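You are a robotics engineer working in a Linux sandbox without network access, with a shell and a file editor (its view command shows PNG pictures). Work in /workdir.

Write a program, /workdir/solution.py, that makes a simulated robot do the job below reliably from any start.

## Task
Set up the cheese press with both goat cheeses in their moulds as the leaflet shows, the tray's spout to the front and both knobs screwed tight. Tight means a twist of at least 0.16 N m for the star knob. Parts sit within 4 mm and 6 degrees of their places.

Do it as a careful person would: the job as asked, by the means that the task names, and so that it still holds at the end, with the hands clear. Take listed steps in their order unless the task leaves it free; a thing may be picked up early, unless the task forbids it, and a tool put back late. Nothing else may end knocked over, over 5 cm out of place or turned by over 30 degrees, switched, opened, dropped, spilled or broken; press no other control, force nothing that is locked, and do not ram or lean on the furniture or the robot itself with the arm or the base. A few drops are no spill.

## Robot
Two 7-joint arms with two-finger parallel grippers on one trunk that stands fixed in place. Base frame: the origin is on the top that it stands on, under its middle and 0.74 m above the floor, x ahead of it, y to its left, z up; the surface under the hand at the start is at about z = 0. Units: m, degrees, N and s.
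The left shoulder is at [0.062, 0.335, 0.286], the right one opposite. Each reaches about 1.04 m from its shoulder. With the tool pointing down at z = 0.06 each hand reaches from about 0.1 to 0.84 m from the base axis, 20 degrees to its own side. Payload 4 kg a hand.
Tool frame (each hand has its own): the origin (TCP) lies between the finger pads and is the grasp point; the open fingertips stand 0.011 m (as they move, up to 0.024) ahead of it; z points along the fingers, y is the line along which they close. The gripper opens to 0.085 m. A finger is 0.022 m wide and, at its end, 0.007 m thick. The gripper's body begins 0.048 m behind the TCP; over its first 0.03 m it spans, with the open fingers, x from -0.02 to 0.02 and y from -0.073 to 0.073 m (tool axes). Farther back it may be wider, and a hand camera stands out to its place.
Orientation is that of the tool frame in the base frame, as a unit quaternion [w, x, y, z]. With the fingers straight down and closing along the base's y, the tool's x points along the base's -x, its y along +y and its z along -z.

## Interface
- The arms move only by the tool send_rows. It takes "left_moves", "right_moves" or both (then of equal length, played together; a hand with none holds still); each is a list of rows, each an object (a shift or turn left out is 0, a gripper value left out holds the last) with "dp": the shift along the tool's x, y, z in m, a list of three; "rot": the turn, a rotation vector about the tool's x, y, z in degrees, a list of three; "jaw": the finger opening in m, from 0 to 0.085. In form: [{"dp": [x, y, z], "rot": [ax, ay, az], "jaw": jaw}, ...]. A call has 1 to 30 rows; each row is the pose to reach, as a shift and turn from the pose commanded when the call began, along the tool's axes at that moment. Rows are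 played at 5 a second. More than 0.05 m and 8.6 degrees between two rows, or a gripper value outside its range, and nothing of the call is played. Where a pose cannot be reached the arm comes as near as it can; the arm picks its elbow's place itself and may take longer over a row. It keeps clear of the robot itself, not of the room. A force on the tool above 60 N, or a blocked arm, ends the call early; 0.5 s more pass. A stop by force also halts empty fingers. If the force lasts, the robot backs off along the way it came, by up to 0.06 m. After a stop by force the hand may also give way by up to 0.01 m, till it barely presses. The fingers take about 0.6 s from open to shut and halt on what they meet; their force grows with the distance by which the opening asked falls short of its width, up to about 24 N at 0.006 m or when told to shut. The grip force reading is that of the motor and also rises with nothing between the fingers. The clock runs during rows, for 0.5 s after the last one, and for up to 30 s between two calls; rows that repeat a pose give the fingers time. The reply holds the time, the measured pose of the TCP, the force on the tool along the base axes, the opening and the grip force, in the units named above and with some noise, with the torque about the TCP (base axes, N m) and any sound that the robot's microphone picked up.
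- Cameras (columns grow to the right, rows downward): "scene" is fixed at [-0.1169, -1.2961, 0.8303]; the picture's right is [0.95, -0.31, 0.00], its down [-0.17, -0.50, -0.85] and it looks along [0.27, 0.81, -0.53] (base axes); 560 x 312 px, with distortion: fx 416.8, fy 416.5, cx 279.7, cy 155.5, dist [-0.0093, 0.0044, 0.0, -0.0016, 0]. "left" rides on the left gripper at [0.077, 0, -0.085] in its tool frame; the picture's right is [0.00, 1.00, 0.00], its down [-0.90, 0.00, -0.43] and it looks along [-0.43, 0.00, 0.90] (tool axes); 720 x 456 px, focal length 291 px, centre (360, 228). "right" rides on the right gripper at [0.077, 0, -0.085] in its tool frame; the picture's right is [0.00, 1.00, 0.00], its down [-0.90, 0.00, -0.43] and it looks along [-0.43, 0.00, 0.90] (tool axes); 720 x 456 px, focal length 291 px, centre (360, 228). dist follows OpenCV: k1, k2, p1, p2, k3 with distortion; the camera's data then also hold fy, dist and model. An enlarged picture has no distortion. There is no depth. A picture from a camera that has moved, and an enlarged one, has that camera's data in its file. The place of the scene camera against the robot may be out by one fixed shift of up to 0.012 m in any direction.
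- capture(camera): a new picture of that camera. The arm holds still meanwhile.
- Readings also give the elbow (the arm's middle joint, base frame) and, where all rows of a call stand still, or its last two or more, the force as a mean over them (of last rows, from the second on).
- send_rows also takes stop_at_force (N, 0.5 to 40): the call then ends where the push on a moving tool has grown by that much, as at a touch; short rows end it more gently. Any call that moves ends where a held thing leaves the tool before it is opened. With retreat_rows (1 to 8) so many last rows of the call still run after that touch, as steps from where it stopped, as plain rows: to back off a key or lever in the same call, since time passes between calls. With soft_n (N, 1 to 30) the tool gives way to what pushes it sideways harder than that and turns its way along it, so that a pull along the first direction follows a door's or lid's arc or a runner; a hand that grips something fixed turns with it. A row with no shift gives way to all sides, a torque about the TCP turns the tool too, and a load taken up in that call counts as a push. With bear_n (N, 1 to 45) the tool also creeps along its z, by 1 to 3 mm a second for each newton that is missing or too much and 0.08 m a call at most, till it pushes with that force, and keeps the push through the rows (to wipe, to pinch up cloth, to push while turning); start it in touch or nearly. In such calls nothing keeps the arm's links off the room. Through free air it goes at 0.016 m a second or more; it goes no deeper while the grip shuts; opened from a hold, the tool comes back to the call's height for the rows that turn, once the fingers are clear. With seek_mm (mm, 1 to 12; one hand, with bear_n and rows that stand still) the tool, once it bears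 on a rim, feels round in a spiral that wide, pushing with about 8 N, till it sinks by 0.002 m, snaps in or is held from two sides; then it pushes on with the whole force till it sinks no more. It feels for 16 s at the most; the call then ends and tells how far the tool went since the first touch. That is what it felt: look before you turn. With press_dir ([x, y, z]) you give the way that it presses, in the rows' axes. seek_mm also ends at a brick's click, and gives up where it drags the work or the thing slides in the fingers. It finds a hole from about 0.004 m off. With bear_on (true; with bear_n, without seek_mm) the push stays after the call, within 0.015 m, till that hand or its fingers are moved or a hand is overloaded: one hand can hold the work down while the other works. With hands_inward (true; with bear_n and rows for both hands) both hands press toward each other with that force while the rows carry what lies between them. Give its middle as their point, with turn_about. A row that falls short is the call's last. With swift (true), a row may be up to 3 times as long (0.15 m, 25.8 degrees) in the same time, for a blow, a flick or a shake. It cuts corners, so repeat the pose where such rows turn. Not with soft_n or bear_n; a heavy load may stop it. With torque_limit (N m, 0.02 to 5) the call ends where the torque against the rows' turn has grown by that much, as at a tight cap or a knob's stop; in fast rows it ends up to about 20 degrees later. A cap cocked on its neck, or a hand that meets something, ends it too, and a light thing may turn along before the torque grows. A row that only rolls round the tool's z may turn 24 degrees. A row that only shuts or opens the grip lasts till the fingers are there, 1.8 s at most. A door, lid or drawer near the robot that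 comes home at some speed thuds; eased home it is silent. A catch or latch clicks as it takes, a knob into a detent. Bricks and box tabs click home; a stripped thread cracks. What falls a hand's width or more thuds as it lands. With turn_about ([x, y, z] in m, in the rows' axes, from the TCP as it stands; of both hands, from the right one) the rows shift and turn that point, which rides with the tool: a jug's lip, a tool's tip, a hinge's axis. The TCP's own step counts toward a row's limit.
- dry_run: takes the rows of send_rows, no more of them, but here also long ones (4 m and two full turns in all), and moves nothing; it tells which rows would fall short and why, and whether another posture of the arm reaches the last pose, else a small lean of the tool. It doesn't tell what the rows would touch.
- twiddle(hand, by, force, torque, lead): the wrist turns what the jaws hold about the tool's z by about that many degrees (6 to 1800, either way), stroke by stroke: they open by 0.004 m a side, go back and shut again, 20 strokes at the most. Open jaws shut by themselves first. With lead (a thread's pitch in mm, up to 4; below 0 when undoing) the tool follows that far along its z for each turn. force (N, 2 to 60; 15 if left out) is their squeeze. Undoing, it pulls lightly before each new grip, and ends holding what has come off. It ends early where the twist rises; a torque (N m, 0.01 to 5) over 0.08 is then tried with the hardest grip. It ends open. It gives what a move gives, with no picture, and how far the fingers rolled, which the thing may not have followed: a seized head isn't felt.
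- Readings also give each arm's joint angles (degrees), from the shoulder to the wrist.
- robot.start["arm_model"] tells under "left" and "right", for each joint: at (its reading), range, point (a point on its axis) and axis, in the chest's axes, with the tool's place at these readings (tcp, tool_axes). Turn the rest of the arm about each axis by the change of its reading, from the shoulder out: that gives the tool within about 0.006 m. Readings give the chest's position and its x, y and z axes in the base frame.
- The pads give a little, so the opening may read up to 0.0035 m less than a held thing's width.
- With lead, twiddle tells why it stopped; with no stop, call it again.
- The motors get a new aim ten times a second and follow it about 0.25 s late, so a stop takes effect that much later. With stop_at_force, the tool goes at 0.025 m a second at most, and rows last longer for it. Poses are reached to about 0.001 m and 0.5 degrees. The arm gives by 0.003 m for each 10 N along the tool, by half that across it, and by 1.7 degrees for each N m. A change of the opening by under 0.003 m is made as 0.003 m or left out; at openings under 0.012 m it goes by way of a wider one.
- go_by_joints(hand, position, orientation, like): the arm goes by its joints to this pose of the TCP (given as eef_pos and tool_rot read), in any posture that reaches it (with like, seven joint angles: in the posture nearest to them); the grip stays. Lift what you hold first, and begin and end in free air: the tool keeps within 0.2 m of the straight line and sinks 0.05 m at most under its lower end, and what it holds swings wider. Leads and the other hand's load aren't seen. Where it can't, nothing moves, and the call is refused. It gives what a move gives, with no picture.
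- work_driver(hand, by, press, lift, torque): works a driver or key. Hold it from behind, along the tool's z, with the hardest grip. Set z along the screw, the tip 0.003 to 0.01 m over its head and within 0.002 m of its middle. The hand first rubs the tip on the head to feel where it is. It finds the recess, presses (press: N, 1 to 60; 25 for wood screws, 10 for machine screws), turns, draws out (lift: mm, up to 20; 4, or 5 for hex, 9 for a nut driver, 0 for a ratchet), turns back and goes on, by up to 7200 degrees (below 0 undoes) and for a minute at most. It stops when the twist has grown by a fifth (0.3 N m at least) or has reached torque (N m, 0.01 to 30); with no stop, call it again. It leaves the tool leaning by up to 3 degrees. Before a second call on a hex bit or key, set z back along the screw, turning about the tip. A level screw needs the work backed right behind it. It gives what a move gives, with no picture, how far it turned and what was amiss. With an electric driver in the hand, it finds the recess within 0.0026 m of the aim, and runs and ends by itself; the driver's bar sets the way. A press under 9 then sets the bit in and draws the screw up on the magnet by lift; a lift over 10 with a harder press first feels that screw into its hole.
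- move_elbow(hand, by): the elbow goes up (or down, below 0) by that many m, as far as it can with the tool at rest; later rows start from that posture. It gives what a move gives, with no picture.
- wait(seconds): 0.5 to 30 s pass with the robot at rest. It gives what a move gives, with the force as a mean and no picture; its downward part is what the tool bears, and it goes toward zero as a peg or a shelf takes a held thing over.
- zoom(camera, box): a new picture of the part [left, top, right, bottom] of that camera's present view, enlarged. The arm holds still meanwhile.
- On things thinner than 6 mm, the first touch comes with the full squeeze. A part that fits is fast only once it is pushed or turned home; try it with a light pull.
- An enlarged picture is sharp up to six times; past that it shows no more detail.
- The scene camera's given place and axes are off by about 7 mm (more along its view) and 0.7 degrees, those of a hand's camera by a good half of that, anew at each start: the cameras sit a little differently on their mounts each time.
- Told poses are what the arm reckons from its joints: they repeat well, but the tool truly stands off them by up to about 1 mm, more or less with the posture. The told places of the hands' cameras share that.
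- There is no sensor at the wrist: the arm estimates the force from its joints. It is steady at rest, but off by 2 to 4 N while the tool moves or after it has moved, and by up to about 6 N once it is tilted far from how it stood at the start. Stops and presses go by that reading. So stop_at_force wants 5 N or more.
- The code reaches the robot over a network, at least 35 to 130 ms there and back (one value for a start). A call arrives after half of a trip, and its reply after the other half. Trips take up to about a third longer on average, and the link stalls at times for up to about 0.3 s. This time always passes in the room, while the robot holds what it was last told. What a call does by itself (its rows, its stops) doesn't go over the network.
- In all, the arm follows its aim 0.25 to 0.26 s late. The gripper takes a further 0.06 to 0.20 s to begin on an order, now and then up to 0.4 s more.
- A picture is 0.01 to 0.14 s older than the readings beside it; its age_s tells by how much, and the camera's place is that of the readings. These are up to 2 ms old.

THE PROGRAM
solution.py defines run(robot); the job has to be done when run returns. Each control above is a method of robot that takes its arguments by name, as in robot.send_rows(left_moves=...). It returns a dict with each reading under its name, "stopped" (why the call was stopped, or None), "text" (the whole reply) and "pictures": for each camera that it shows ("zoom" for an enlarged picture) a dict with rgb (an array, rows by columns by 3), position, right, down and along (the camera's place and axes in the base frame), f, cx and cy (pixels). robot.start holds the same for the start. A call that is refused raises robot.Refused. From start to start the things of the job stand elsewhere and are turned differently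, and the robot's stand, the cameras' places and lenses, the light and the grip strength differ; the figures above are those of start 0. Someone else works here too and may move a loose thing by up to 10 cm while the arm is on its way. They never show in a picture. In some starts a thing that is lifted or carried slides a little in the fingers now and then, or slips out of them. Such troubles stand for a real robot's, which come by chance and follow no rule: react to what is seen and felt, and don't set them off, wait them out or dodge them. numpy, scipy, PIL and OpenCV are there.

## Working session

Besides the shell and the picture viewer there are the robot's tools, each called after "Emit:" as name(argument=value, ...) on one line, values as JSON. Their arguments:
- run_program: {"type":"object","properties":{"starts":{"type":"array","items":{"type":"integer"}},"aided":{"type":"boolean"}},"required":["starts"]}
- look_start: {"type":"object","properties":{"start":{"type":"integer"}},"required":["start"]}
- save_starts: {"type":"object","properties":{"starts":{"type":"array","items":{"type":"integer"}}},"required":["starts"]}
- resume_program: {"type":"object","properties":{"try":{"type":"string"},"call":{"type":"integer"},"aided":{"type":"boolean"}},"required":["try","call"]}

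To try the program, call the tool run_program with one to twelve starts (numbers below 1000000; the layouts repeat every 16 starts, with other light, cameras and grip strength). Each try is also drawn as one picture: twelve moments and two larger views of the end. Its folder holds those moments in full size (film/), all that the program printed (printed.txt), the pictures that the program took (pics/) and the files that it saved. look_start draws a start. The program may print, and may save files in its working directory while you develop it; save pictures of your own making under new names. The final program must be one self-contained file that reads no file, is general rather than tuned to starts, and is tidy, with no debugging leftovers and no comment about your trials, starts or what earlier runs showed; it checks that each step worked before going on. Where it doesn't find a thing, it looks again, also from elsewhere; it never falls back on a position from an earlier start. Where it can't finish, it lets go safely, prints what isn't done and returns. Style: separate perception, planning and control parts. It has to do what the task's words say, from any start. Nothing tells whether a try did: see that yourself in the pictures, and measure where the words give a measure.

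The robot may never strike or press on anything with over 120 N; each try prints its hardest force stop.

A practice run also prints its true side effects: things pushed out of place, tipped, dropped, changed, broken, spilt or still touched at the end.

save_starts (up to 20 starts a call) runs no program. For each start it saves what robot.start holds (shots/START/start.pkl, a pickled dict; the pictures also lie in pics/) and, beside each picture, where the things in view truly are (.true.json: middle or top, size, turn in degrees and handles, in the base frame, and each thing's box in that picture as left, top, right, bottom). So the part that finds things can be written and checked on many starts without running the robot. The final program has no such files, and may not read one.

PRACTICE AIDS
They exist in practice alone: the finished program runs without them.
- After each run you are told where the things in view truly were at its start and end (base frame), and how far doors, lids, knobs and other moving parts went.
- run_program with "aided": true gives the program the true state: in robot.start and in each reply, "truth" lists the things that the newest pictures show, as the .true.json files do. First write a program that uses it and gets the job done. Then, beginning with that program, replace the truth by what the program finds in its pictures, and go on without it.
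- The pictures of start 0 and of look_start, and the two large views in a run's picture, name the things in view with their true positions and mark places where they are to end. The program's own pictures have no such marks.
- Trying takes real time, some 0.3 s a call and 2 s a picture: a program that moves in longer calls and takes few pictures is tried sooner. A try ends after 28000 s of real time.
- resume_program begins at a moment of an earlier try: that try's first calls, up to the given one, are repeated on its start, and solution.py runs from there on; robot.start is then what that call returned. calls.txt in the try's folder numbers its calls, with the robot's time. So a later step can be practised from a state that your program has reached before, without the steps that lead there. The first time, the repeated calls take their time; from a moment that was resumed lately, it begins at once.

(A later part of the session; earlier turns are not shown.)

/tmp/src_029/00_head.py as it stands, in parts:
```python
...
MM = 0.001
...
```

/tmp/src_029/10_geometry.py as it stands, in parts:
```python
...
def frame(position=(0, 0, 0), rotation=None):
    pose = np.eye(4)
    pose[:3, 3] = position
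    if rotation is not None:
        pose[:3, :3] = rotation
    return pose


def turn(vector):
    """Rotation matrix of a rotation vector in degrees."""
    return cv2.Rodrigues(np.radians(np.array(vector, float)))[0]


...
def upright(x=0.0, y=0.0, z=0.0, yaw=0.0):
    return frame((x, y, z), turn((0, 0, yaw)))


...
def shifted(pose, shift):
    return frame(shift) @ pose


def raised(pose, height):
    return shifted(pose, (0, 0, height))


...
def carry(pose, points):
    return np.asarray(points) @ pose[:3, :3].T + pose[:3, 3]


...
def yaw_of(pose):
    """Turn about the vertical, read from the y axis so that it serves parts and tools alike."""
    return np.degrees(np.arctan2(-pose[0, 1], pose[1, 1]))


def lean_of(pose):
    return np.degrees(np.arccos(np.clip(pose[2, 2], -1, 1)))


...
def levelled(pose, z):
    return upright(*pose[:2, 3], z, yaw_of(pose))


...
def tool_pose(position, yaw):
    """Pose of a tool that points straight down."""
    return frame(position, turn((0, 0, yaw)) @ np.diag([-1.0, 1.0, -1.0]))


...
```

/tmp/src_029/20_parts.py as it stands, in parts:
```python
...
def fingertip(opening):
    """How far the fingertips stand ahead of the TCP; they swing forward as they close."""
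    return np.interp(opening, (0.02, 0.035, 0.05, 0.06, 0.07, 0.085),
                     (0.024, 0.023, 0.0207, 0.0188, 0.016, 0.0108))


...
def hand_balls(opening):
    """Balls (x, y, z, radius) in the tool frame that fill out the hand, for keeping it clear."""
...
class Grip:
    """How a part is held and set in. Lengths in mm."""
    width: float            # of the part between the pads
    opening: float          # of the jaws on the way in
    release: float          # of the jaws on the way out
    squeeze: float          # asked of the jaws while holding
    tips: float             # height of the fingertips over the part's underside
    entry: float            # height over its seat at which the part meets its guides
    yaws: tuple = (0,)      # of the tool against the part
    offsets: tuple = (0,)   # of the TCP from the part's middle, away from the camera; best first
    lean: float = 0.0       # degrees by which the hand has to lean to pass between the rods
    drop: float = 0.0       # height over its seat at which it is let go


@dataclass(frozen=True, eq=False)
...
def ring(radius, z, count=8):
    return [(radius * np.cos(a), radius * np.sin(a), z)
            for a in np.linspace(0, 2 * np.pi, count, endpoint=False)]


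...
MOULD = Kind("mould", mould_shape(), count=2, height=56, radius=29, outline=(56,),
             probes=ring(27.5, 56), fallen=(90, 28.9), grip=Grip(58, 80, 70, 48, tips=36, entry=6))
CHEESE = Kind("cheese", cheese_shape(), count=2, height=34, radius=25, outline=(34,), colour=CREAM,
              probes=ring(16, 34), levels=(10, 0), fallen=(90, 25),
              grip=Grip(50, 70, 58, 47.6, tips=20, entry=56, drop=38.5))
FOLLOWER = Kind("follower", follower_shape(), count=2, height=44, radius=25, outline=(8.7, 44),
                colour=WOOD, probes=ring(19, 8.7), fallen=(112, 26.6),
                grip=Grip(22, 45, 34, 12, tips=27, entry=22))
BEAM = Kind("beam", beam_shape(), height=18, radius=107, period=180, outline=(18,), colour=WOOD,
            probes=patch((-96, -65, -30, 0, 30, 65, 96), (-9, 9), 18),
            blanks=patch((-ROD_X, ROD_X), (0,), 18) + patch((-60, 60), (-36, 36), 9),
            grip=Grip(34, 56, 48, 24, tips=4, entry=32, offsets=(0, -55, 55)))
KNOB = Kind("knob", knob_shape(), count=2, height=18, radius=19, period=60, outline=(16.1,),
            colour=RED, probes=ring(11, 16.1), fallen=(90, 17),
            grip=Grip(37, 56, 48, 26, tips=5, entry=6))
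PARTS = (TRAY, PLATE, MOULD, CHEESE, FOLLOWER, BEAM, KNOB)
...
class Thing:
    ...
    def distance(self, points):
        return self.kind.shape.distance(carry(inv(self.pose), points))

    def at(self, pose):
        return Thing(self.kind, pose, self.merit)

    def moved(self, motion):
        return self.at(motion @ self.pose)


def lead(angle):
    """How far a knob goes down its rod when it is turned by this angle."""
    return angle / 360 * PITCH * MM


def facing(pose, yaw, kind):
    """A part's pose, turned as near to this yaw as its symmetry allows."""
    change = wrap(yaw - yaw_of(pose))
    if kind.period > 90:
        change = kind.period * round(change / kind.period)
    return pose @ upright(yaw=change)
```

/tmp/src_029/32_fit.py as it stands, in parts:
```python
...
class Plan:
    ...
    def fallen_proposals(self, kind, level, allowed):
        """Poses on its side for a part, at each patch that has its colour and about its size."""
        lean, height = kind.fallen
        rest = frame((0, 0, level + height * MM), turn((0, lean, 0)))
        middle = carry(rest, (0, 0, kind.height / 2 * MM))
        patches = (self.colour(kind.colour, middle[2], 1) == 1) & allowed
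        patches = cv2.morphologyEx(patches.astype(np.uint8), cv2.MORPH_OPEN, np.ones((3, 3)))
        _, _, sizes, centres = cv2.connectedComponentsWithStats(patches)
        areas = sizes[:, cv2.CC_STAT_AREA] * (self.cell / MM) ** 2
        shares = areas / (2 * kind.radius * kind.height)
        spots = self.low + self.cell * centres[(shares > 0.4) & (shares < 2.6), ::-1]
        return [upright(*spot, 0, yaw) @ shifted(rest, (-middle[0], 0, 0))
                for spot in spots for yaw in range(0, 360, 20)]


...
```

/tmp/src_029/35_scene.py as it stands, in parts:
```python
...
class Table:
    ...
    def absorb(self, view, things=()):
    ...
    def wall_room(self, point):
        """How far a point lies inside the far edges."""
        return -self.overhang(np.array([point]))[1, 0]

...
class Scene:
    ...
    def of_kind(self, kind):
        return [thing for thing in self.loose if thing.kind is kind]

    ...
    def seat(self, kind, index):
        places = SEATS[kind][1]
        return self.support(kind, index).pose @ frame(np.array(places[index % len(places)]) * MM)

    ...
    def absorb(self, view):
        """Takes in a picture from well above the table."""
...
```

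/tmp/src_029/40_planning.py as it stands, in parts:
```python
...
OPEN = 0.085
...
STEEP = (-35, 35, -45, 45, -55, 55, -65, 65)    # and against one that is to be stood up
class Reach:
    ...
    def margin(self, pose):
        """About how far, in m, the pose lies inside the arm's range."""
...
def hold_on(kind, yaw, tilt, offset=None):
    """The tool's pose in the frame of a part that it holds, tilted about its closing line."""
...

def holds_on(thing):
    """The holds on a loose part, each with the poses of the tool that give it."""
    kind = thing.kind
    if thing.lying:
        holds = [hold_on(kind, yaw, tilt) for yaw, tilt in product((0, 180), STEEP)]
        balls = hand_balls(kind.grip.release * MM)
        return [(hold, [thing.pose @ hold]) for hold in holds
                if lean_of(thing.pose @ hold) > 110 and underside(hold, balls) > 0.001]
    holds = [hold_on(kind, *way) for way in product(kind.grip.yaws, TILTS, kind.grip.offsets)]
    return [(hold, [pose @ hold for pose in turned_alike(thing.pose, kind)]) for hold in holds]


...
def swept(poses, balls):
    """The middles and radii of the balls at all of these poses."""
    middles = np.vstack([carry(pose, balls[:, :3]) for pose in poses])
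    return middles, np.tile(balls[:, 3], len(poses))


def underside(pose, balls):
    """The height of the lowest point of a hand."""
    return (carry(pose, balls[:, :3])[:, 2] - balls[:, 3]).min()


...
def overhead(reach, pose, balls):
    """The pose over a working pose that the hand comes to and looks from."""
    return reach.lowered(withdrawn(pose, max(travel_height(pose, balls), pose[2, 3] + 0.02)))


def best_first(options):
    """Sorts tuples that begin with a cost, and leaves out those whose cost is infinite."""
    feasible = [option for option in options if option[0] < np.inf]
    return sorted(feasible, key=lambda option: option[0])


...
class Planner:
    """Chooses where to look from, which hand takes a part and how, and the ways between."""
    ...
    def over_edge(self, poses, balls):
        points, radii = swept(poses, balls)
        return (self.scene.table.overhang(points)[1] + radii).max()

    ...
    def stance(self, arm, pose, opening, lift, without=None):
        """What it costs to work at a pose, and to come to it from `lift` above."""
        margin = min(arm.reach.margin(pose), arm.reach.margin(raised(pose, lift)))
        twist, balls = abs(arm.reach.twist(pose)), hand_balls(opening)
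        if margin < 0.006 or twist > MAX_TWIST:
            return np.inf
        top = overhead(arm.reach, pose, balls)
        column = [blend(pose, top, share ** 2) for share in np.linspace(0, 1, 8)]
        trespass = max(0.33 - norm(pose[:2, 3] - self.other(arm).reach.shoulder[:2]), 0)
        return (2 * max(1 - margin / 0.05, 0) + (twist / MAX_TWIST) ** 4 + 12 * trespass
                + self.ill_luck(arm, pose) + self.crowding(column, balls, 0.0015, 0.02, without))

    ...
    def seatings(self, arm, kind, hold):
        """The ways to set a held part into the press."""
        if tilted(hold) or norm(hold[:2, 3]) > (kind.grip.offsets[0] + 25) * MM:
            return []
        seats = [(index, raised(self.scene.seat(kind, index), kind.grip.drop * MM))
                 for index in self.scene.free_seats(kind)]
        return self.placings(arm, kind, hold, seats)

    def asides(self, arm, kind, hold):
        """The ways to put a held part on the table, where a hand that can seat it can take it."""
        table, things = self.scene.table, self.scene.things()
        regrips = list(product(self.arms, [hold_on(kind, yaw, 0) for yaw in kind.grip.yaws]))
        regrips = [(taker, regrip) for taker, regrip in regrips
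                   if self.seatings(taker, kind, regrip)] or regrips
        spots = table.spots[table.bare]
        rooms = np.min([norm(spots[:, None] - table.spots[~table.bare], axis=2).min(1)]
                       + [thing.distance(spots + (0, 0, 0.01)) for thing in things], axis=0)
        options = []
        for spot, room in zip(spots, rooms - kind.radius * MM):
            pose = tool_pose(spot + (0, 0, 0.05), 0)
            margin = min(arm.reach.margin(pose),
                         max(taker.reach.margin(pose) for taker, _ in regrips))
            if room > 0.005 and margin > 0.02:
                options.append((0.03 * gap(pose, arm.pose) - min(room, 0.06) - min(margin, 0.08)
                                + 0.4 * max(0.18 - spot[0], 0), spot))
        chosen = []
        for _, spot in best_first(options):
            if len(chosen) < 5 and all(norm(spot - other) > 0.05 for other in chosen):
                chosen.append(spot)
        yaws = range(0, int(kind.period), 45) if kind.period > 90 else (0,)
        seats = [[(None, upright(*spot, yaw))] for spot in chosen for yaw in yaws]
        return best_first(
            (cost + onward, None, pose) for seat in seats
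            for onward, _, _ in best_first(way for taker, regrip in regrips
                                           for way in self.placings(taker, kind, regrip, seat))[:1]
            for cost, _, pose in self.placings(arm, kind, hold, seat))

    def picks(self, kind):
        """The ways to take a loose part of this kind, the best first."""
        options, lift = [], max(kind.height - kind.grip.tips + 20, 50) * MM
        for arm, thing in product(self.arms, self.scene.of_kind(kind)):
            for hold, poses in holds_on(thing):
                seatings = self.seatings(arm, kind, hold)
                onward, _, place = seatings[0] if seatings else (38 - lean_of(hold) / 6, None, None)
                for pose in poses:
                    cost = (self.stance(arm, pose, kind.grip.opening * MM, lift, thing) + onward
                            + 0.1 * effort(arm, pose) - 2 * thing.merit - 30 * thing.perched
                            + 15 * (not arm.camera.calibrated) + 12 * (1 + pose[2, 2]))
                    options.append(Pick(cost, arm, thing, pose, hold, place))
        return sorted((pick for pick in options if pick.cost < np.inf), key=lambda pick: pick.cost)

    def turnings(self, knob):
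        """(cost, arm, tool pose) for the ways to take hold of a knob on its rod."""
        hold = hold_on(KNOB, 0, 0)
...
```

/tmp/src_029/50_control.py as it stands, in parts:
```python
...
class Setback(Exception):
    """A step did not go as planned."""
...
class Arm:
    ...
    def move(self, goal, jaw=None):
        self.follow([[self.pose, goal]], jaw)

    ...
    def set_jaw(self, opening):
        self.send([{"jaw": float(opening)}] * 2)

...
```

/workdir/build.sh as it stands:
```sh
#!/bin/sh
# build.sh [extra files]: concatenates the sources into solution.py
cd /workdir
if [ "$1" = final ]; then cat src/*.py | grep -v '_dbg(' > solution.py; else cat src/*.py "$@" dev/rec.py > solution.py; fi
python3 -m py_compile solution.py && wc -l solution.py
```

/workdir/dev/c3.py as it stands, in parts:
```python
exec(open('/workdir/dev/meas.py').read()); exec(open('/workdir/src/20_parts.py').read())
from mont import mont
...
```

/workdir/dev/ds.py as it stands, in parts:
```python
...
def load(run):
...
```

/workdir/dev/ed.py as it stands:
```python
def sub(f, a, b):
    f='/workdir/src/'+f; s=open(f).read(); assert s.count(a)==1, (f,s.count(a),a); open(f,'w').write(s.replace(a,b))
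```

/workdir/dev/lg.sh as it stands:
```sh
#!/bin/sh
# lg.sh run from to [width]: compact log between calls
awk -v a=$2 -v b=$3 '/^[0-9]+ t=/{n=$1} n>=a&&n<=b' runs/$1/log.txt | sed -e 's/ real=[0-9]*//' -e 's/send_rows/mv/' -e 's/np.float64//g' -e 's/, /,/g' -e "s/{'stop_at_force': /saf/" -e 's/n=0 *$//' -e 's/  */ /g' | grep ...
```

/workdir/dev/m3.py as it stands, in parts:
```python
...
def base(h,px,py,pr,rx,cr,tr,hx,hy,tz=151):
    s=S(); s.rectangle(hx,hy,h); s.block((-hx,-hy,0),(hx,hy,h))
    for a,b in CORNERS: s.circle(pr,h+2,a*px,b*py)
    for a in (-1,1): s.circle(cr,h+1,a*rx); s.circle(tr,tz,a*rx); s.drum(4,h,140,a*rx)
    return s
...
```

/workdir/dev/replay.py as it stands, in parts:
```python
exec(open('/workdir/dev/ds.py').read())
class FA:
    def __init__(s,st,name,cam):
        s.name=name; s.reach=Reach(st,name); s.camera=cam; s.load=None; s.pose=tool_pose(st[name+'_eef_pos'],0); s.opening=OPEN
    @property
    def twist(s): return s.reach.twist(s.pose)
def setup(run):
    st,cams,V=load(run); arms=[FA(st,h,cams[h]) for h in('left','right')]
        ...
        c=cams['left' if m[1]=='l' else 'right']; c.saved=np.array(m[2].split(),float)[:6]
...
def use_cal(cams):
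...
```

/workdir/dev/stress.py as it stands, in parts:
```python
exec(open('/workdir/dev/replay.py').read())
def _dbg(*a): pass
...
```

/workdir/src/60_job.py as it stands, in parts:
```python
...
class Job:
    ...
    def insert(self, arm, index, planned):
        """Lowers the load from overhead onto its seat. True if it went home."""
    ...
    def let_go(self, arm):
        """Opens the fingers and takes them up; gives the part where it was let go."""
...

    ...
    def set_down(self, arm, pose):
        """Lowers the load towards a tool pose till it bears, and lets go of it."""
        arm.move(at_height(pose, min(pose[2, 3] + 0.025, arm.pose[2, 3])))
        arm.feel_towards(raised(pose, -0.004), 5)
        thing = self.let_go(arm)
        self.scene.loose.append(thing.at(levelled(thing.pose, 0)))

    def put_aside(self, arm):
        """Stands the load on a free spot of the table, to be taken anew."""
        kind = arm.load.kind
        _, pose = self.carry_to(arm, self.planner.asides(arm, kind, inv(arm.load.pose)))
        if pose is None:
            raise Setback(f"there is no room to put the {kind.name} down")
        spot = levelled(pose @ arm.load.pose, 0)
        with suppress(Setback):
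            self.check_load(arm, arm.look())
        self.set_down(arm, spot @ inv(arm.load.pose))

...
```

```bash
cd /workdir; python3 - <<'E'
import sys; sys.path.insert(0,'dev')
from ed import sub
# parts
sub('20_parts.py','''    drop: float = 0.0       # height over its seat at which it is let go
''','''    drop: float = 0.0       # height over its seat at which it is let go
    waist: float = 0.0      # where along its axis it is taken to be moved as it lies
''')
sub('20_parts.py','''             probes=ring(27.5, 56), fallen=(90, 28.9), grip=Grip(58, 80, 70, 48, tips=36, entry=6))''',
'''             probes=ring(27.5, 56), fallen=(90, 28.9),
             grip=Grip(58, 80, 70, 48, tips=36, entry=6, waist=28))''')
sub('20_parts.py','tips=20, entry=56, drop=38.5))','tips=20, entry=56, drop=38.5, waist=17))')
sub('20_parts.py','tips=27, entry=22))','tips=27, entry=22, waist=34))')
sub('20_parts.py','tips=5, entry=6))','tips=5, entry=6, waist=9))')
sub('20_parts.py','''    def moved(self, motion):
        return self.at(motion @ self.pose)

''','''    def moved(self, motion):
        return self.at(motion @ self.pose)

    def on_the_table(self):
        """The thing as it comes to rest under its present place."""
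        if self.lying and self.kind.fallen:
            return self.at(fallen_pose(self.kind, *self.middle[:2, 3], 0, yaw_of(self.pose)))
        return self.at(levelled(self.pose, 0))


def fallen_pose(kind, x, y, z, yaw):
    """The pose of a part that lies on its side with its middle over a spot."""
    lean, height = kind.fallen
    back = kind.height / 2 * np.sin(np.radians(lean))
    return upright(x, y, z, yaw) @ frame((-back * MM, 0, height * MM), turn((0, lean, 0)))

''')
sub('32_fit.py','''        lean, height = kind.fallen
        rest = frame((0, 0, level + height * MM), turn((0, lean, 0)))
        middle = carry(rest, (0, 0, kind.height / 2 * MM))
''','''        middle = carry(fallen_pose(kind, 0, 0, level, 0), (0, 0, kind.height / 2 * MM))
''')
sub('32_fit.py','''        return [upright(*spot, 0, yaw) @ shifted(rest, (-middle[0], 0, 0))
                for spot in spots for yaw in range(0, 360, 20)]''','''        return [fallen_pose(kind, *spot, level, yaw) for spot in spots for yaw in range(0, 360, 20)]''')
# planning
sub('40_planning.py','''def holds_on(thing):
    """The holds on a loose part, each with the poses of the tool that give it."""
    kind = thing.kind
    if thing.lying:
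        holds = [hold_on(kind, yaw, tilt) for yaw, tilt in product((0, 180), STEEP)]
        balls = hand_balls(kind.grip.release * MM)
        return [(hold, [thing.pose @ hold]) for hold in holds
                if lean_of(thing.pose @ hold) > 110 and underside(hold, balls) > 0.001]
''','''def righting_holds(kind):
    """The holds on a part that lies by which it can be stood up."""
    holds = [hold_on(kind, yaw, tilt) for yaw, tilt in product((0, 180), STEEP)]
    lying, balls = fallen_pose(kind, 0, 0, 0, 0), hand_balls(kind.grip.release * MM)
    return [hold for hold in holds
            if lean_of(lying @ hold) > 110 and underside(hold, balls) > 0.001]


def cross_holds(kind):
    """The holds from above on a part that lies, which need less room but can only move it."""
    level = frame((0, 0, kind.grip.waist * MM), turn((0, -kind.fallen[0], 0)))
    back = frame((0, 0, 0.007 - fingertip(kind.grip.width * MM)))
    return [level @ tool_pose((0, 0, 0), yaw) @ back for yaw in (0, 180)]


def crosswise(hold):
    return lean_of(hold) < 102


def holds_on(thing):
    """The holds on a loose part, each with the poses of the tool that give it."""
    kind = thing.kind
    if thing.lying:
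        return [(hold, [thing.pose @ hold]) for hold in righting_holds(kind) + cross_holds(kind)]
''')
sub('40_planning.py','''    def asides(self, arm, kind, hold):
        """The ways to put a held part on the table, where a hand that can seat it can take it."""
        table, things = self.scene.table, self.scene.things()
        regrips = list(product(self.arms, [hold_on(kind, yaw, 0) for yaw in kind.grip.yaws]))
        regrips = [(taker, regrip) for taker, regrip in regrips
                   if self.seatings(taker, kind, regrip)] or regrips
        spots''','''    def free_spots(self, arm, kind, takers):
        """A few roomy spots of the table in reach of this arm and of one of the takers."""
        table, things = self.scene.table, self.scene.things()
        spots''')
sub('40_planning.py','''            margin = min(arm.reach.margin(pose),
                         max(taker.reach.margin(pose) for taker, _ in regrips))
''','''            margin = min(arm.reach.margin(pose), max(taker.reach.margin(pose) for taker in takers))
''')
sub('40_planning.py','''                chosen.append(spot)
        yaws = range(0, int(kind.period), 45) if kind.period > 90 else (0,)
        seats = [[(None, upright(*spot, yaw))] for spot in chosen for yaw in yaws]
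''','''                chosen.append(spot)
        return chosen

    def layings(self, arm, kind, hold):
        """The ways to lay a part on its side where there is room to stand it up."""
        options, regrips = [], list(product(self.arms, righting_holds(kind)))
        for spot, yaw in product(self.free_spots(arm, kind, self.arms), range(0, 360, 30)):
            pose = fallen_pose(kind, *spot, yaw)
            onward = sorted(self.stance(taker, pose @ regrip, kind.grip.opening * MM, 0.05)
                            for taker, regrip in regrips)
            cost = self.stance(arm, pose @ hold, kind.grip.release * MM, 0.08)
            options.append((cost + onward[0] + min(onward[1], 10), None, pose @ hold))
        return best_first(options)

    def asides(self, arm, kind, hold):
        """The ways to put a held part on the table, where a hand that can seat it can take it."""
        if kind.fallen and crosswise(hold):
            return self.layings(arm, kind, hold)
        regrips = list(product(self.arms, [hold_on(kind, yaw, 0) for yaw in kind.grip.yaws]))
        regrips = [(taker, regrip) for taker, regrip in regrips
                   if self.seatings(taker, kind, regrip)] or regrips
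        spots = self.free_spots(arm, kind, [taker for taker, _ in regrips])
        yaws = range(0, int(kind.period), 45) if kind.period > 90 else (0,)
        seats = [[(None, upright(*spot, yaw))] for spot in spots for yaw in yaws]
''')
sub('40_planning.py','''                            + 15 * (not arm.camera.calibrated) + 12 * (1 + pose[2, 2]))''',
'''                            + 15 * (not arm.camera.calibrated) + 12 * (1 + pose[2, 2])
                            + 15 * crosswise(hold))''')
# job
sub('60_job.py','''        thing = self.let_go(arm)
        self.scene.loose.append(thing.at(levelled(thing.pose, 0)))
''','''        self.scene.loose.append(self.let_go(arm).on_the_table())
''')
sub('60_job.py','''"""Stands the load on a free spot''','''"""Puts the load on a free spot''')
sub('60_job.py','''        spot = levelled(pose @ arm.load.pose, 0)
''','''        spot = arm.load.moved(pose).on_the_table().pose
''')
E
./build.sh; ls runs | grep 028 | tr '\n' ' '; ls runs/028_start* | head -12
cat > /tmp/mc.py <<'E'
exec(open('/workdir/dev/replay.py').read())
import builtins
def _dbg(*a): pass
rng=np.random.default_rng(0)
res={}
for run in sorted(glob.glob('/workdir/runs/028_start*'))[:6]:
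    st,cams,V,arms,sc,pl=setup(run); use_cal(cams)
    for k in sorted(V)[:12]:
        sc.table.absorb(V[k])
    for k in sorted(V)[:12]:
        sc.absorb(V[k])
    if not sc.base: print('no base',run); continue
    loose0=list(sc.loose)
    for kind in (MOULD,CHEESE,FOLLOWER,KNOB):
        sc.fitted={}
        for k in PARTS[:PARTS.index(kind)]:
            for i in range(k.count): sc.fitted[k,i]=Thing(k,sc.seat(k,i))
        n=0
        while n<25:
            xy=carry(sc.base.pose,(rng.uniform(-.22,.22),rng.uniform(-.17,.17),0))
            t=Thing(kind,fallen_pose(kind,*xy,rng.uniform(0,360)),0.8)
            sc.loose=[x for x in loose0 if PARTS.index(x.kind)>PARTS.index(kind)]
            if min(o.distance(t.body).min() for o in sc.things())<0.001: continue
            d=sc.base.distance(t.body).min()
            if d>0.07: continue
            sc.loose.append(t); n+=1
            P=pl.picks(kind)
            a=any(not crosswise(p.hold) for p in P)
            res.setdefault(kind.name,[]).append((d,a,bool(P),bool(P) and crosswise(P[0].hold)))
for k,v in res.items():
    v=np.array(v)
    print(k,[ (lo,hi,int(m.sum()),v[m,1:].mean(0).round(2).tolist()) for lo,hi in((0,.01),(.01,.02),(.02,.04),(.04,.07)) for m in [(v[:,0]>=lo)&(v[:,0]<hi)]])
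E
time python3 /tmp/mc.py
```

```text
2449 solution.py
028_start49 028_start50 028_start51 028_start52 028_start53 028_start56 028_start57 028_start59 028_start60 028_start61 028_start62 028_start63 runs/028_start49:
calls.txt
film
film.png
log.txt
pics
printed.txt
solution.py
start.pkl

runs/028_start50:
calls.txt
mould [(0, 0.01, 16, [0.19, 0.62, 0.44]), (0.01, 0.02, 16, [0.38, 0.62, 0.25]), (0.02, 0.04, 43, [0.56, 0.95, 0.4]), (0.04, 0.07, 75, [0.8, 0.93, 0.13])]
cheese [(0, 0.01, 18, [0.44, 0.56, 0.11]), (0.01, 0.02, 19, [0.37, 0.63, 0.26]), (0.02, 0.04, 39, [0.54, 0.97, 0.44]), (0.04, 0.07, 74, [0.66, 0.97, 0.31])]
follower [(0, 0.01, 16, [0.19, 0.56, 0.38]), (0.01, 0.02, 25, [0.16, 0.68, 0.52]), (0.02, 0.04, 46, [0.3, 0.93, 0.63]), (0.04, 0.07, 63, [0.25, 0.98, 0.73])]
knob [(0, 0.01, 11, [0.18, 0.18, 0.0]), (0.01, 0.02, 18, [0.11, 0.5, 0.39]), (0.02, 0.04, 56, [0.41, 0.89, 0.48]), (0.04, 0.07, 65, [0.66, 1.0, 0.34])]
real	2m15.640s
user	3m8.177s
sys	0m1.470s
```

```bash
cd /workdir; cat > dev/inject2.py <<'E'


# ---- practice only: lets parts fall over the edge of the base, to exercise the recovery ----
_carry_to, _init, _picks, _layings = Job.carry_to, Job.__init__, Planner.picks, Planner.layings
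_prefer = set(PARTS)
def _new_init(self, robot):
    _init(self, robot)
    self._rng = np.random.default_rng(int(robot.start['pictures']['left']['rgb'].sum()) % 100003)
    self._drop = [MOULD, CHEESE, FOLLOWER, FOLLOWER]
def _new_carry_to(self, arm, placings):
    key, pose = _carry_to(self, arm, placings)
    kind = arm.load.kind
    if key is not None and kind in self._drop:
        self._drop.remove(kind)
        spot = carry(self.scene.base.pose, (self._rng.uniform(-.03, .03), 0.0616 + kind.radius * MM * self._rng.uniform(.45, .7), 0))
        with suppress(Setback):
            arm.move(shifted(arm.pose, np.r_[(spot - arm.load.moved(arm.pose).pose[:3, 3])[:2], 0]))
            arm.move(raised(arm.pose, -0.06))
        arm.set_jaw(min(arm.opening + 0.012, OPEN))
        raise Setback('DROP ' + kind.name[:4])
    return key, pose
def _new_picks(self, kind):
    picks = _picks(self, kind)
    return ([p for p in picks if crosswise(p.hold)] if kind in _prefer else []) or picks
def _new_layings(self, arm, kind, hold):
    _prefer.discard(kind)
    ways = _layings(self, arm, kind, hold)
    print('laying', kind.name, len(ways), [round(w[0], 1) for w in ways[:2]])
    return ways
Job.carry_to, Job.__init__, Planner.picks, Planner.layings = _new_carry_to, _new_init, _new_picks, _new_layings
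_fit_one = Job.fit_one
def _new_fit_one(self, kind):
    if kind is BEAM:
        raise SystemExit('followers fitted')
    return _fit_one(self, kind)
def _assemble(self, inner=Job.assemble):
    try:
        inner(self)
    except SystemExit as done:
        print(done)
Job.fit_one, Job.assemble = _new_fit_one, _assemble
E
./build.sh dev/inject2.py
```

```text
2490 solution.py
```

Emit:
run_program(starts=[1,2,3,4,5,6], aided=true)

```text
start 1: the program ran to its end; ended at 1012 s after 512 calls; force stops 0; side effects: none; picture: runs/030_start1/film.png
truly, at the start (base frame, m): press base middle [0.361, 0.196, 0.076], turned -132.0 degrees; whey tray middle [0.586, 0.309, 0.009], turned 107.0 degrees; drain plate middle [0.456, 0.509, 0.014], turned -58.0 degrees; cheese mould middle [0.642, 0.538, 0.028], turned -128.0 degrees; fresh goat cheese middle [0.195, -0.101, 0.027], turned -70.0 degrees; wooden follower middle [0.083, 0.049, 0.022], turned -18.0 degrees; cheese mould middle [0.772, 0.365, 0.028], turned -124.0 degrees; fresh goat cheese middle [0.247, -0.181, 0.027], turned -136.0 degrees; wooden follower middle [0.509, 0.039, 0.022], turned 178.0 degrees; press beam middle [0.253, 0.34, 0.009], turned -171.0 degrees; star knob middle [0.251, 0.01, 0.009], turned 140.0 degrees; star knob middle [0.165, 0.012, 0.009], turned 60.0 degrees; small cheese board middle [0.215, -0.149, 0.005], turned -136.0 degrees
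truly, at the end (base frame, m): press base middle [0.361, 0.196, 0.076], turned -132.0 degrees; whey tray middle [0.349, 0.207, 0.04], turned -132.0 degrees; drain plate middle [0.361, 0.195, 0.049], turned -132.0 degrees; cheese mould middle [0.385, 0.221, 0.069], turned -94.0 degrees; fresh goat cheese middle [0.385, 0.222, 0.058], turned 107.0 degrees; wooden follower middle [0.663, -0.024, 0.018], turned 100.0 degrees; cheese mould middle [0.339, 0.168, 0.069], turned 136.0 degrees; fresh goat cheese middle [0.34, 0.169, 0.058], turned -39.0 degrees; wooden follower middle [0.649, 0.01, 0.018], turned -91.0 degrees; press beam middle [0.253, 0.34, 0.009], turned -171.0 degrees; star knob middle [0.251, 0.01, 0.009], turned 140.0 degrees; star knob middle [0.165, 0.012, 0.009], turned 60.0 degrees; small cheese board middle [0.215, -0.149, 0.005], turned -136.0 degrees
Not done (no follower was found within reach): follower not fitted, follower not fitted, beam not fitted, knob not fitted, knob not fitted, knobs not tight.
setbacks: ['123:DROP moul', '202:DROP chee', '282:DROP foll', '319:DROP foll', '364:no follower was found within reach', '398:no follower was found within reach', '427:no follower was found within reach', '456:no follower was found within reach', '484:no follower was found within reach', '512:no follower was found within reach']

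start 2: the program ran to its end; ended at 630 s after 367 calls; force stops 0; side effects: none; picture: runs/030_start2/film.png
truly, at the start (base frame, m): press base middle [0.296, -0.069, 0.076], turned -164.0 degrees; whey tray middle [0.423, 0.158, 0.009], turned -76.0 degrees; drain plate middle [0.21, 0.15, 0.014], turned 155.0 degrees; cheese mould middle [0.287, 0.321, 0.028], turned -85.0 degrees; fresh goat cheese middle [0.213, -0.513, 0.027], turned -95.0 degrees; wooden follower middle [0.482, -0.014, 0.022], turned -66.0 degrees; cheese mould middle [0.443, 0.321, 0.028], turned -57.0 degrees; fresh goat cheese middle [0.285, -0.498, 0.027], turned -95.0 degrees; wooden follower middle [0.496, -0.141, 0.022], turned -171.0 degrees; press beam middle [0.175, -0.286, 0.009], turned 69.0 degrees; star knob middle [0.406, -0.296, 0.009], turned -109.0 degrees; star knob middle [0.277, -0.242, 0.009], turned -120.0 degrees; leaflet middle [0.653, 0.132, 0.133], turned -94.0 degrees
truly, at the end (base frame, m): press base middle [0.296, -0.069, 0.076], turned -164.0 degrees; whey tray middle [0.291, -0.053, 0.04], turned -164.0 degrees; drain plate middle [0.295, -0.068, 0.049], turned -165.0 degrees; cheese mould middle [0.329, -0.06, 0.069], turned -130.0 degrees; wooden follower middle [0.329, -0.06, 0.097], turned 42.0 degrees; cheese mould middle [0.262, -0.077, 0.069], turned 28.0 degrees; wooden follower middle [0.263, -0.076, 0.097], turned -156.0 degrees; press beam middle [0.175, -0.286, 0.009], turned 69.0 degrees; star knob middle [0.414, -0.304, 0.009], turned -93.0 degrees; star knob middle [0.277, -0.242, 0.009], turned -120.0 degrees; small cheese board middle [0.258, -0.517, 0.005], turned -95.0 degrees
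laying mould 49 [0.0, 0.0]
followers fitted
The press is set up and both knobs are tight.
setbacks: ['109:DROP moul', '218:DROP chee', '285:DROP foll', '306:DROP foll']

start 3: the program ran to its end; ended at 807 s after 323 calls; force stops 0; side effects: press mould on the floor; picture: runs/030_start3/film.png
truly, at the start (base frame, m): press base middle [0.409, -0.125, 0.076], turned -93.0 degrees; whey tray middle [0.448, 0.111, 0.009], turned -83.0 degrees; drain plate middle [0.189, -0.046, 0.014], turned -22.0 degrees; cheese mould middle [0.312, 0.103, 0.028], turned -124.0 degrees; fresh goat cheese middle [0.274, -0.543, 0.027], turned -98.0 degrees; wooden follower middle [0.537, -0.122, 0.022], turned 63.0 degrees; cheese mould middle [0.319, 0.212, 0.028], turned -97.0 degrees; fresh goat cheese middle [0.363, -0.555, 0.027], turned -98.0 degrees; wooden follower middle [0.602, -0.361, 0.022], turned 134.0 degrees; press beam middle [0.224, -0.257, 0.009], turned 110.0 degrees; star knob middle [0.453, -0.297, 0.009], turned -59.0 degrees; star knob middle [0.465, -0.43, 0.009], turned -125.0 degrees; leaflet middle [0.684, 0.16, 0.133], turned -81.0 degrees; small cheese board middle [0.318, -0.549, 0.005], turned -98.0 degrees
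truly, at the end (base frame, m): press base middle [0.409, -0.125, 0.076], turned -93.0 degrees; whey tray middle [0.393, -0.123, 0.04], turned -93.0 degrees; drain plate middle [0.41, -0.124, 0.049], turned -93.0 degrees; fresh goat cheese middle [0.274, -0.543, 0.027], turned -98.0 degrees; wooden follower middle [0.544, -0.127, 0.022], turned 59.0 degrees; cheese mould middle [0.409, -0.159, 0.069], turned -130.0 degrees; fresh goat cheese middle [0.363, -0.555, 0.027], turned -98.0 degrees; wooden follower middle [0.602, -0.361, 0.022], turned 134.0 degrees; press beam middle [0.224, -0.257, 0.009], turned 110.0 degrees; star knob middle [0.453, -0.297, 0.009], turned -59.0 degrees; star knob middle [0.465, -0.43, 0.009], turned -125.0 degrees
Not done (no mould was found within reach): mould not fitted, cheese not fitted, cheese not fitted, follower not fitted, follower not fitted, beam not fitted, knob not fitted, knob not fitted, knobs not tight.
setbacks: ['125:DROP moul', '192:no mould was found within reach', '218:no mould was found within reach', '244:no mould was found within reach', '269:no mould was found within reach', '295:no mould was found within reach', '323:no mould was found within reach']

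start 4: the program ran to its end; ended at 641 s after 297 calls; force stops 0; side effects: none; picture: runs/030_start4/film.png
truly, at the start (base frame, m): press base middle [0.502, -0.291, 0.076], turned 177.0 degrees; whey tray middle [0.444, 0.082, 0.009], turned -78.0 degrees; cheese mould middle [0.231, 0.261, 0.028], turned -150.0 degrees; fresh goat cheese middle [0.291, -0.489, 0.027], turned -149.0 degrees; wooden follower middle [0.442, -0.575, 0.022], turned 0.0 degrees; cheese mould middle [0.441, 0.255, 0.028], turned 75.0 degrees; fresh goat cheese middle [0.395, -0.485, 0.027], turned -90.0 degrees; wooden follower middle [0.414, -0.051, 0.022], turned 95.0 degrees; press beam middle [0.245, -0.108, 0.009], turned 103.0 degrees; star knob middle [0.413, -0.176, 0.009], turned -92.0 degrees; star knob middle [0.155, -0.321, 0.009], turned 62.0 degrees; leaflet middle [0.632, 0.174, 0.133], turned -90.0 degrees; small cheese board middle [0.35, -0.485, 0.005], turned -90.0 degrees
truly, at the end (base frame, m): press base middle [0.502, -0.291, 0.076], turned 177.0 degrees; whey tray middle [0.502, -0.275, 0.04], turned 178.0 degrees; drain plate middle [0.502, -0.291, 0.049], turned -3.0 degrees; cheese mould middle [0.537, -0.293, 0.069], turned 133.0 degrees; fresh goat cheese middle [0.291, -0.489, 0.027], turned -149.0 degrees; wooden follower middle [0.442, -0.575, 0.022], turned 0.0 degrees; cheese mould middle [0.772, -0.574, 0.029], turned 173.0 degrees; fresh goat cheese middle [0.395, -0.485, 0.027], turned -90.0 degrees; wooden follower middle [0.414, -0.051, 0.022], turned 95.0 degrees; press beam middle [0.245, -0.108, 0.009], turned 103.0 degrees; star knob middle [0.413, -0.176, 0.009], turned -92.0 degrees; star knob middle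 [0.155, -0.321, 0.009], turned 62.0 degrees; small cheese board middle [0.35, -0.485, 0.005], turned -90.0 degrees
Not done (no mould was found within reach): mould not fitted, cheese not fitted, cheese not fitted, follower not fitted, follower not fitted, beam not fitted, knob not fitted, knob not fitted, knobs not tight.
setbacks: ['106:DROP moul', '173:no mould was found within reach', '200:no mould was found within reach', '224:no mould was found within reach', '249:no mould was found within reach', '273:no mould was found within reach', '297:no mould was found within reach']

start 5: the program ran to its end; ended at 679 s after 604 calls; force stops 0; side effects: none; picture: runs/030_start5/film.png
truly, at the start (base frame, m): press base middle [0.391, -0.144, 0.076], turned 94.0 degrees; whey tray middle [0.488, 0.105, 0.009], turned -77.0 degrees; drain plate middle [0.249, 0.102, 0.014], turned 124.0 degrees; cheese mould middle [0.26, 0.242, 0.028], turned -86.0 degrees; fresh goat cheese middle [0.366, -0.619, 0.027], turned -36.0 degrees; wooden follower middle [0.603, -0.426, 0.022], turned 20.0 degrees; cheese mould middle [0.467, 0.252, 0.028], turned -68.0 degrees; fresh goat cheese middle [0.444, -0.557, 0.027], turned -58.0 degrees; wooden follower middle [0.411, -0.319, 0.022], turned 165.0 degrees; press beam middle [0.163, -0.151, 0.009], turned 107.0 degrees; star knob middle [0.258, -0.272, 0.009], turned -145.0 degrees; star knob middle [0.422, -0.45, 0.009], turned -29.0 degrees; leaflet middle [0.684, 0.118, 0.133], turned -92.0 degrees
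truly, at the end (base frame, m): press base middle [0.391, -0.144, 0.076], turned 94.0 degrees; whey tray middle [0.407, -0.142, 0.04], turned 93.0 degrees; drain plate middle [0.391, -0.143, 0.049], turned 93.0 degrees; cheese mould middle [0.39, -0.108, 0.069], turned -98.0 degrees; wooden follower middle [0.39, -0.108, 0.097], turned 98.0 degrees; cheese mould middle [0.394, -0.178, 0.069], turned -4.0 degrees; wooden follower middle [0.073, -0.186, 0.018], turned -29.0 degrees; press beam middle [0.162, -0.151, 0.009], turned 107.0 degrees; star knob middle [0.258, -0.272, 0.009], turned -145.0 degrees; star knob middle [0.422, -0.45, 0.009], turned -29.0 degrees
laying mould 49 [0.0, 0.0]
Not done (no follower was found within reach): follower not fitted, beam not fitted, knob not fitted, knob not fitted, knobs not tight.
setbacks: ['131:DROP moul', '255:DROP chee', '315:follower is no longer there', '335:DROP foll', '354:DROP foll', '388:right arm fell short of a pose', '434:no follower was found within reach', '476:no follower was found within reach', '518:no follower was found within reach', '560:no follower was found within reach', '602:no follower was found within reach']

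start 6: the program ran to its end; ended at 677 s after 413 calls; force stops 0; side effects: none; picture: runs/030_start6/film.png
truly, at the start (base frame, m): press base middle [0.392, 0.122, 0.076], turned -133.0 degrees; whey tray middle [0.567, 0.244, 0.009], turned -139.0 degrees; drain plate middle [0.475, 0.417, 0.014], turned -39.0 degrees; cheese mould middle [0.624, 0.472, 0.028], turned -130.0 degrees; wooden follower middle [0.268, -0.196, 0.022], turned -139.0 degrees; cheese mould middle [0.692, 0.378, 0.028], turned 179.0 degrees; fresh goat cheese middle [0.121, -0.169, 0.027], turned -142.0 degrees; wooden follower middle [0.527, 0.08, 0.022], turned 46.0 degrees; press beam middle [0.322, 0.287, 0.009], turned -161.0 degrees; star knob middle [0.204, 0.042, 0.009], turned -137.0 degrees; star knob middle [0.212, -0.104, 0.009], turned -164.0 degrees
truly, at the end (base frame, m): press base middle [0.392, 0.122, 0.076], turned -133.0 degrees; whey tray middle [0.381, 0.133, 0.04], turned -134.0 degrees; drain plate middle [0.392, 0.122, 0.049], turned -133.0 degrees; cheese mould middle [0.369, 0.096, 0.069], turned 112.0 degrees; wooden follower middle [0.417, 0.148, 0.097], turned 35.0 degrees; cheese mould middle [0.416, 0.148, 0.069], turned 80.0 degrees; wooden follower middle [0.369, 0.095, 0.097], turned -82.0 degrees; press beam middle [0.322, 0.287, 0.009], turned -161.0 degrees; star knob middle [0.204, 0.042, 0.009], turned -137.0 degrees; star knob middle [0.212, -0.104, 0.009], turned -164.0 degrees
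laying follower 19 [0.0, 0.0]
laying follower 14 [0.4, 0.4]
followers fitted
The press is set up and both knobs are tight.
setbacks: ['106:DROP moul', '174:DROP chee', '246:DROP foll', '287:DROP foll', '379:left arm fell short of a pose']
```

```bash
cd /workdir; echo == 1; dev/lg.sh 030_start1 319 364 230 | grep "scene\|SETB\|no way" | cut -c1-330 | tail -5; echo == 4; dev/lg.sh 030_start4 106 175 400 | grep "scene\|SETB\|no way" | grep -o "('moul[^)]*)\|('leaf[^)]*)\|SETB.*\|no way.*" | uniq -c | grep -v leaf | tail -12; echo == 5; dev/lg.sh 030_start5 354 434 400 | grep "scene\|SETB\|no way\|short" | grep -o "('foll[^)]*)\|SETB.*\|no way.*" | uniq -c | tail -24; echo == 6; dev/lg.sh 030_start6 366 384 170
```

```text
== 1
 # scene [('leaf',827,192,-139,0.97),('pres',361,196,-132,0.75),('beam',253,340,9,0.89),('knob',251,10,20,0.86),('knob',164,11,0,0.88),('foll_',640,29,-64,0.64)] [-1.5 1.3]
 # scene [('leaf',827,192,-139,0.97),('pres',361,196,-132,0.75),('beam',253,340,9,0.89),('knob',251,11,20,0.82),('knob',164,12,0,0.82),('foll_',640,29,-63,0.59)] [-1.5 1.3]
 # scene [('leaf',827,192,-139,0.97),('pres',361,196,-132,0.75),('beam',253,340,9,0.92),('knob',251,11,20,0.82),('knob',164,12,0,0.82),('foll_',640,29,-63,0.59)] [-1.5 1.3]
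 # scene [('leaf',827,192,-139,0.97),('pres',361,196,-132,0.75),('beam',253,340,9,0.92),('knob',250,11,20,0.76),('knob',163,12,-1,0.76),('foll_',640,29,-63,0.59)] [-1.5 1.3]
 # SETBACK no follower was found within reach
== 4
      1 ('moul',231,261,0,0.71)
      1 ('moul',231,261,0,0.71)
      1 ('moul',231,261,0,0.71)
      1 ('moul',231,261,0,0.71)
      1 ('moul',232,261,0,0.76)
      1 ('moul_',771,-546,-97,0.58)
      1 ('moul_',771,-546,-97,0.58)
      1 ('moul_',771,-546,-97,0.58)
      1 ('moul_',771,-546,-97,0.58)
      1 ('moul_',771,-546,-97,0.58)
      1 ('moul_',771,-546,-97,0.58)
      1 SETBACK no mould was found within reach
== 5
      1 SETBACK DROP foll
      1 ('foll',603,-425,0,0.62)
      1 ('foll_',89,-179,-170,0.71)
      1 ('foll',602,-425,0,0.66)
      1 ('foll_',89,-179,-170,0.71)
      1 no way right False [-202. -232. 192.] -164
      1 ('foll_',89,-179,-170,0.71)
      1 SETBACK the right arm fell short of a pose
      1 ('foll_',90,-177,-153,0.55)
      6 no way left True [ 62. -192. 189.] 117
      1 SETBACK no follower was found within reach
== 6
366 t=586.5 capture l 
 # settle follower 0.6 [599.5 173.8 26.6] 90.2 [-0.3 3.8]
367 t=587.6 mv l n=2 p=[599.5,212.0,77.6] F=[-2.6,1.6,-2.7] T=0.39 w=0.0456 g=0.0 j=[-23,58,-21,84,-35,56,-56]
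368 t=591.2 mv l n=15 saf8} p=[599.3,212.0,28.2] F=[-0.7,0.6,-1.2] T=0.29 w=0.0456 g=0.1 j=[-23,63,-21,84,-36,52,-52]
369 t=592.1 mv l n=2 p=[599.6,212.0,26.8] F=[-2.2,-0.3,-2.5] T=0.42 w=0.0456 g=0.1 j=[-23,63,-21,83,-36,52,-52]
370 t=593.5 mv l n=2 p=[599.6,212.0,26.9] F=[-2.1,-0.3,-2.2] T=0.42 w=0.0216 g=24.0 j=[-23,63,-21,83,-36,52,-52]
371 t=595.8 mv l n=9 saf12} p=[599.7,212.1,52.0] F=[-0.6,-0.2,-4.8] T=0.2 w=0.0216 g=24.1 j=[-23,60,-21,83,-36,54,-54]
372 t=595.8 capture l 
 # held follower [0.68,0.79,0.79] 0.37 0.5 [2.69 0.02 0.58] [0.03 4.24 0.08]
373 t=595.8 dry_run l n=10 left hand would fall short: row 8,9,10 (row 8: joint 4 at its end (1 is at the shoulder); short by 0.059 m and 0.0 degrees; another posture of 
 # no way left True [317. 382. 212.] -112
375 t=599.7 mv l n=12 p=[597.8,450.9,274.2] F=[0.6,1.4,-2.7] T=0.0 w=0.0216 g=23.7 j=[-39,53,-15,49,-30,102,-64]
376 t=605.8 mv l n=25 p=[286.6,464.2,271.6] F=[0.7,-0.5,0.1] T=0.0 w=0.0216 g=24.4 j=[29,-47,90,136,-18,46,104]
377 t=612.4 mv l n=7 p=[377.7,413.1,212.3] F=[-2.3,-0.3,-0.4] T=0.15 w=0.0216 g=24.4 j=[102,-119,12,145,72,102,-24]
378 t=612.4 capture l 
 # held follower [0.78,0.77,0.77] 0.36 1.0 [ 0.13 0.01 -0.23] [-0.02 0.09 -0.08]
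379 t=613.7 mv l n=14 p=[387.7,406.9,205.6] F=[-1.7,-0.7,-0.3] T=0.16 w=0.0216 g=24.2 j=[117,-120,-4,145,71,118,-29] left hand out of reach,approached as far as the arm c
 # SETBACK the left arm fell short of a pose
380 t=615.0 mv l n=4 p=[356.9,424.5,226.0] F=[-1.3,1.4,0.8] T=-0.12 w=0.0216 g=24.6 j=[105,-117,0,143,64,110,-27]
382 t=619.0 mv l n=14 p=[198.1,592.1,211.9] F=[-1.6,0.9,-0.1] T=-0.04 w=0.0216 g=24.3 j=[44,-111,49,114,46,94,39]
383 t=619.0 capture l 
 # held follower [0.77,0.76,0.76] 0.37 1.0 [ 0.15 0.04 -0.03] [-0.01 0.17 -0.03]
384 t=622.5 mv l n=14 p=[469.1,436.2,58.4] F=[-1.3,0.1,-1.1] T=0.05 w=0.0216 g=24.5 j=[75,-110,94,135,106,41,2]
```

```bash
cd /workdir; cat > /tmp/why.py <<'E'
exec(open('/workdir/dev/replay.py').read())
def _dbg(*a): pass
for run,kind,last in (('030_start1',FOLLOWER,364),('030_start4',MOULD,173),('030_start5',FOLLOWER,434)):
    st,cams,V,arms,sc,pl=setup('/workdir/runs/'+run); use_cal(cams)
    ks=sorted(V)
    for k in ks[:12]: sc.table.absorb(V[k])
    for k in ks[:12]: sc.absorb(V[k])
    sc.loose=[t for t in sc.loose if PARTS.index(t.kind)>PARTS.index(kind)]; sc.upset.add(kind)
    for k in [k for k in ks if k<=last][-9:]: sc.absorb(V[k])
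    for t in sc.of_kind(kind):
        if not t.lying: continue
        print(run,t.pose[:3,3]/MM,round(yaw_of(t.pose)),'wall',round(sc.table.wall_room(t.middle[:3,3]),3),'leaflet',round(sc.leaflet.distance(t.body).min(),3))
        for arm in arms:
            for h in cross_holds(kind):
                p=t.pose@h; b=hand_balls(kind.grip.opening*MM); pts,r=swept([p,overhead(arm.reach,p,b)],b)
                print('  ',arm.name,'margin',round(arm.reach.margin(p),3),round(arm.reach.margin(raised(p,.05)),3),'twist',round(arm.reach.twist(p)),'edge',round(pl.over_edge([p],b),3),{o.kind.name[:4]:round(float((o.distance(pts)-r).min()),3) for o in sc.things(t) if (o.distance(pts)-r).min()<0.01})
E
python3 /tmp/why.py; python3 /tmp/v1.py 030_start1:322,326 >/dev/null 2>&1; cat /tmp/v1.py | head -12; ls runs/030_start1/film
```

```text
exec(open('/workdir/dev/replay.py').read())
ims=[]
for a in sys.argv[1:]:
    run,ns=a.split(':'); run='runs/'+run
    st,cams,V=load(run)
    for n in map(int,ns.split(',')):
        n=max(k for k in V if k<=n)
        im=V[n].rgb[...,::-1].copy(); cv2.putText(im,f'{run[5:]} {n}',(5,20),0,0.6,(0,255,255),2); ims.append(im)
mont(ims,'/workdir/dev/a.png',3 if len(ims)>4 else 2,scale=0.75 if len(ims)>4 else 1)
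00_0s.png
01_39s.png
02_77s.png
03_114s.png
04_159s.png
05_232s.png
06_329s.png
07_460s.png
08_639s.png
09_746s.png
10_886s.png
11_1012s.pngTraceback (most recent call last):
  File "/tmp/why.py", line 9, in <module>
    for k in [k for k in ks if k<=last][-9:]: sc.absorb(V[k])
                                              ~~~~~~~~~^^^^^^
  File "<string>", line 1198, in absorb
  File "<string>", line 1205, in find_astray
  File "<string>", line 1167, in seat
  File "<string>", line 1163, in support
KeyError: (Kind(name='mould', shape=<__main__.Shape object at 0x7f40d04cb360>, count=2, height=56, radius=29, period=0.0, outline=(56,), faint=0.0, colour=((0.08, 0.48), (-0.06, 0.05), (-0.6, 2.0)), probes=[(np.float64(27.5), np.float64(0.0), 56), (np.float64(19.445436482630058), np.float64(19.445436482630054), 56), (np.float64(1.6838893488276107e-15), np.float64(27.5), 56), (np.float64(-19.445436482630054), np.float64(19.445436482630058), 56), (np.float64(-27.5), np.float64(3.3677786976552213e-15), 56), (np.float64(-19.44543648263006), np.float64(-19.445436482630054), 56), (np.float64(-5.051668046482832e-15), np.float64(-27.5), 56), (np.float64(19.44543648263005), np.float64(-19.44543648263006), 56)], blanks=(), levels=(0,), fallen=(90, 28.9), grip=Grip(width=58, opening=80, release=70, squeeze=48, tips=36, entry=6, yaws=(0,), offsets=(0,), lean=0.0, drop=0.0, waist=28)), 0)
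```

```bash
cd /workdir; sed -i 's/^    for k in \[k for k in ks if k<=last\]/    for k in PARTS[:PARTS.index(kind)]:\n        for i in range(k.count): sc.fitted[k,i]=Thing(k,sc.seat(k,i))\n&/' /tmp/why.py; python3 /tmp/why.py 2>&1 | cut -c1-200; python3 /tmp/v1.py 030_start1:340,364 030_start4:173 030_start5:380
```

```text
030_start1 [639.54  28.97  26.6 ] -63 wall 0.123 leaflet 0.023
   left margin 0.054 0.048 twist 146 edge -0.059 {'leaf': -0.01}
   left margin 0.054 0.048 twist -34 edge -0.014 {'leaf': -0.01}
   right margin 0.053 0.047 twist 88 edge -0.059 {'leaf': -0.01}
   right margin 0.053 0.047 twist -92 edge -0.014 {'leaf': -0.01}
030_start4 [ 766.78 -601.09   28.9 ] 83 wall 0.006 leaflet 0.515
   left margin -0.416 -0.42 twist -45 edge 0.067 {}
   left margin -0.416 -0.42 twist 135 edge 0.067 {}
   right margin -0.018 -0.024 twist -78 edge 0.067 {}
   right margin -0.018 -0.024 twist 102 edge 0.067 {}
030_start5 [  88.87 -177.92   26.6 ] -153 wall 0.755 leaflet 0.491
   left margin 0.149 0.136 twist 117 edge -0.669 {'robo': 0.001}
   left margin 0.149 0.136 twist -63 edge -0.712 {'robo': 0.001}
   right margin -0.095 -0.07 twist -63 edge -0.669 {'robo': 0.001}
   right margin -0.095 -0.07 twist 117 edge -0.712 {'robo': 0.001}
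```

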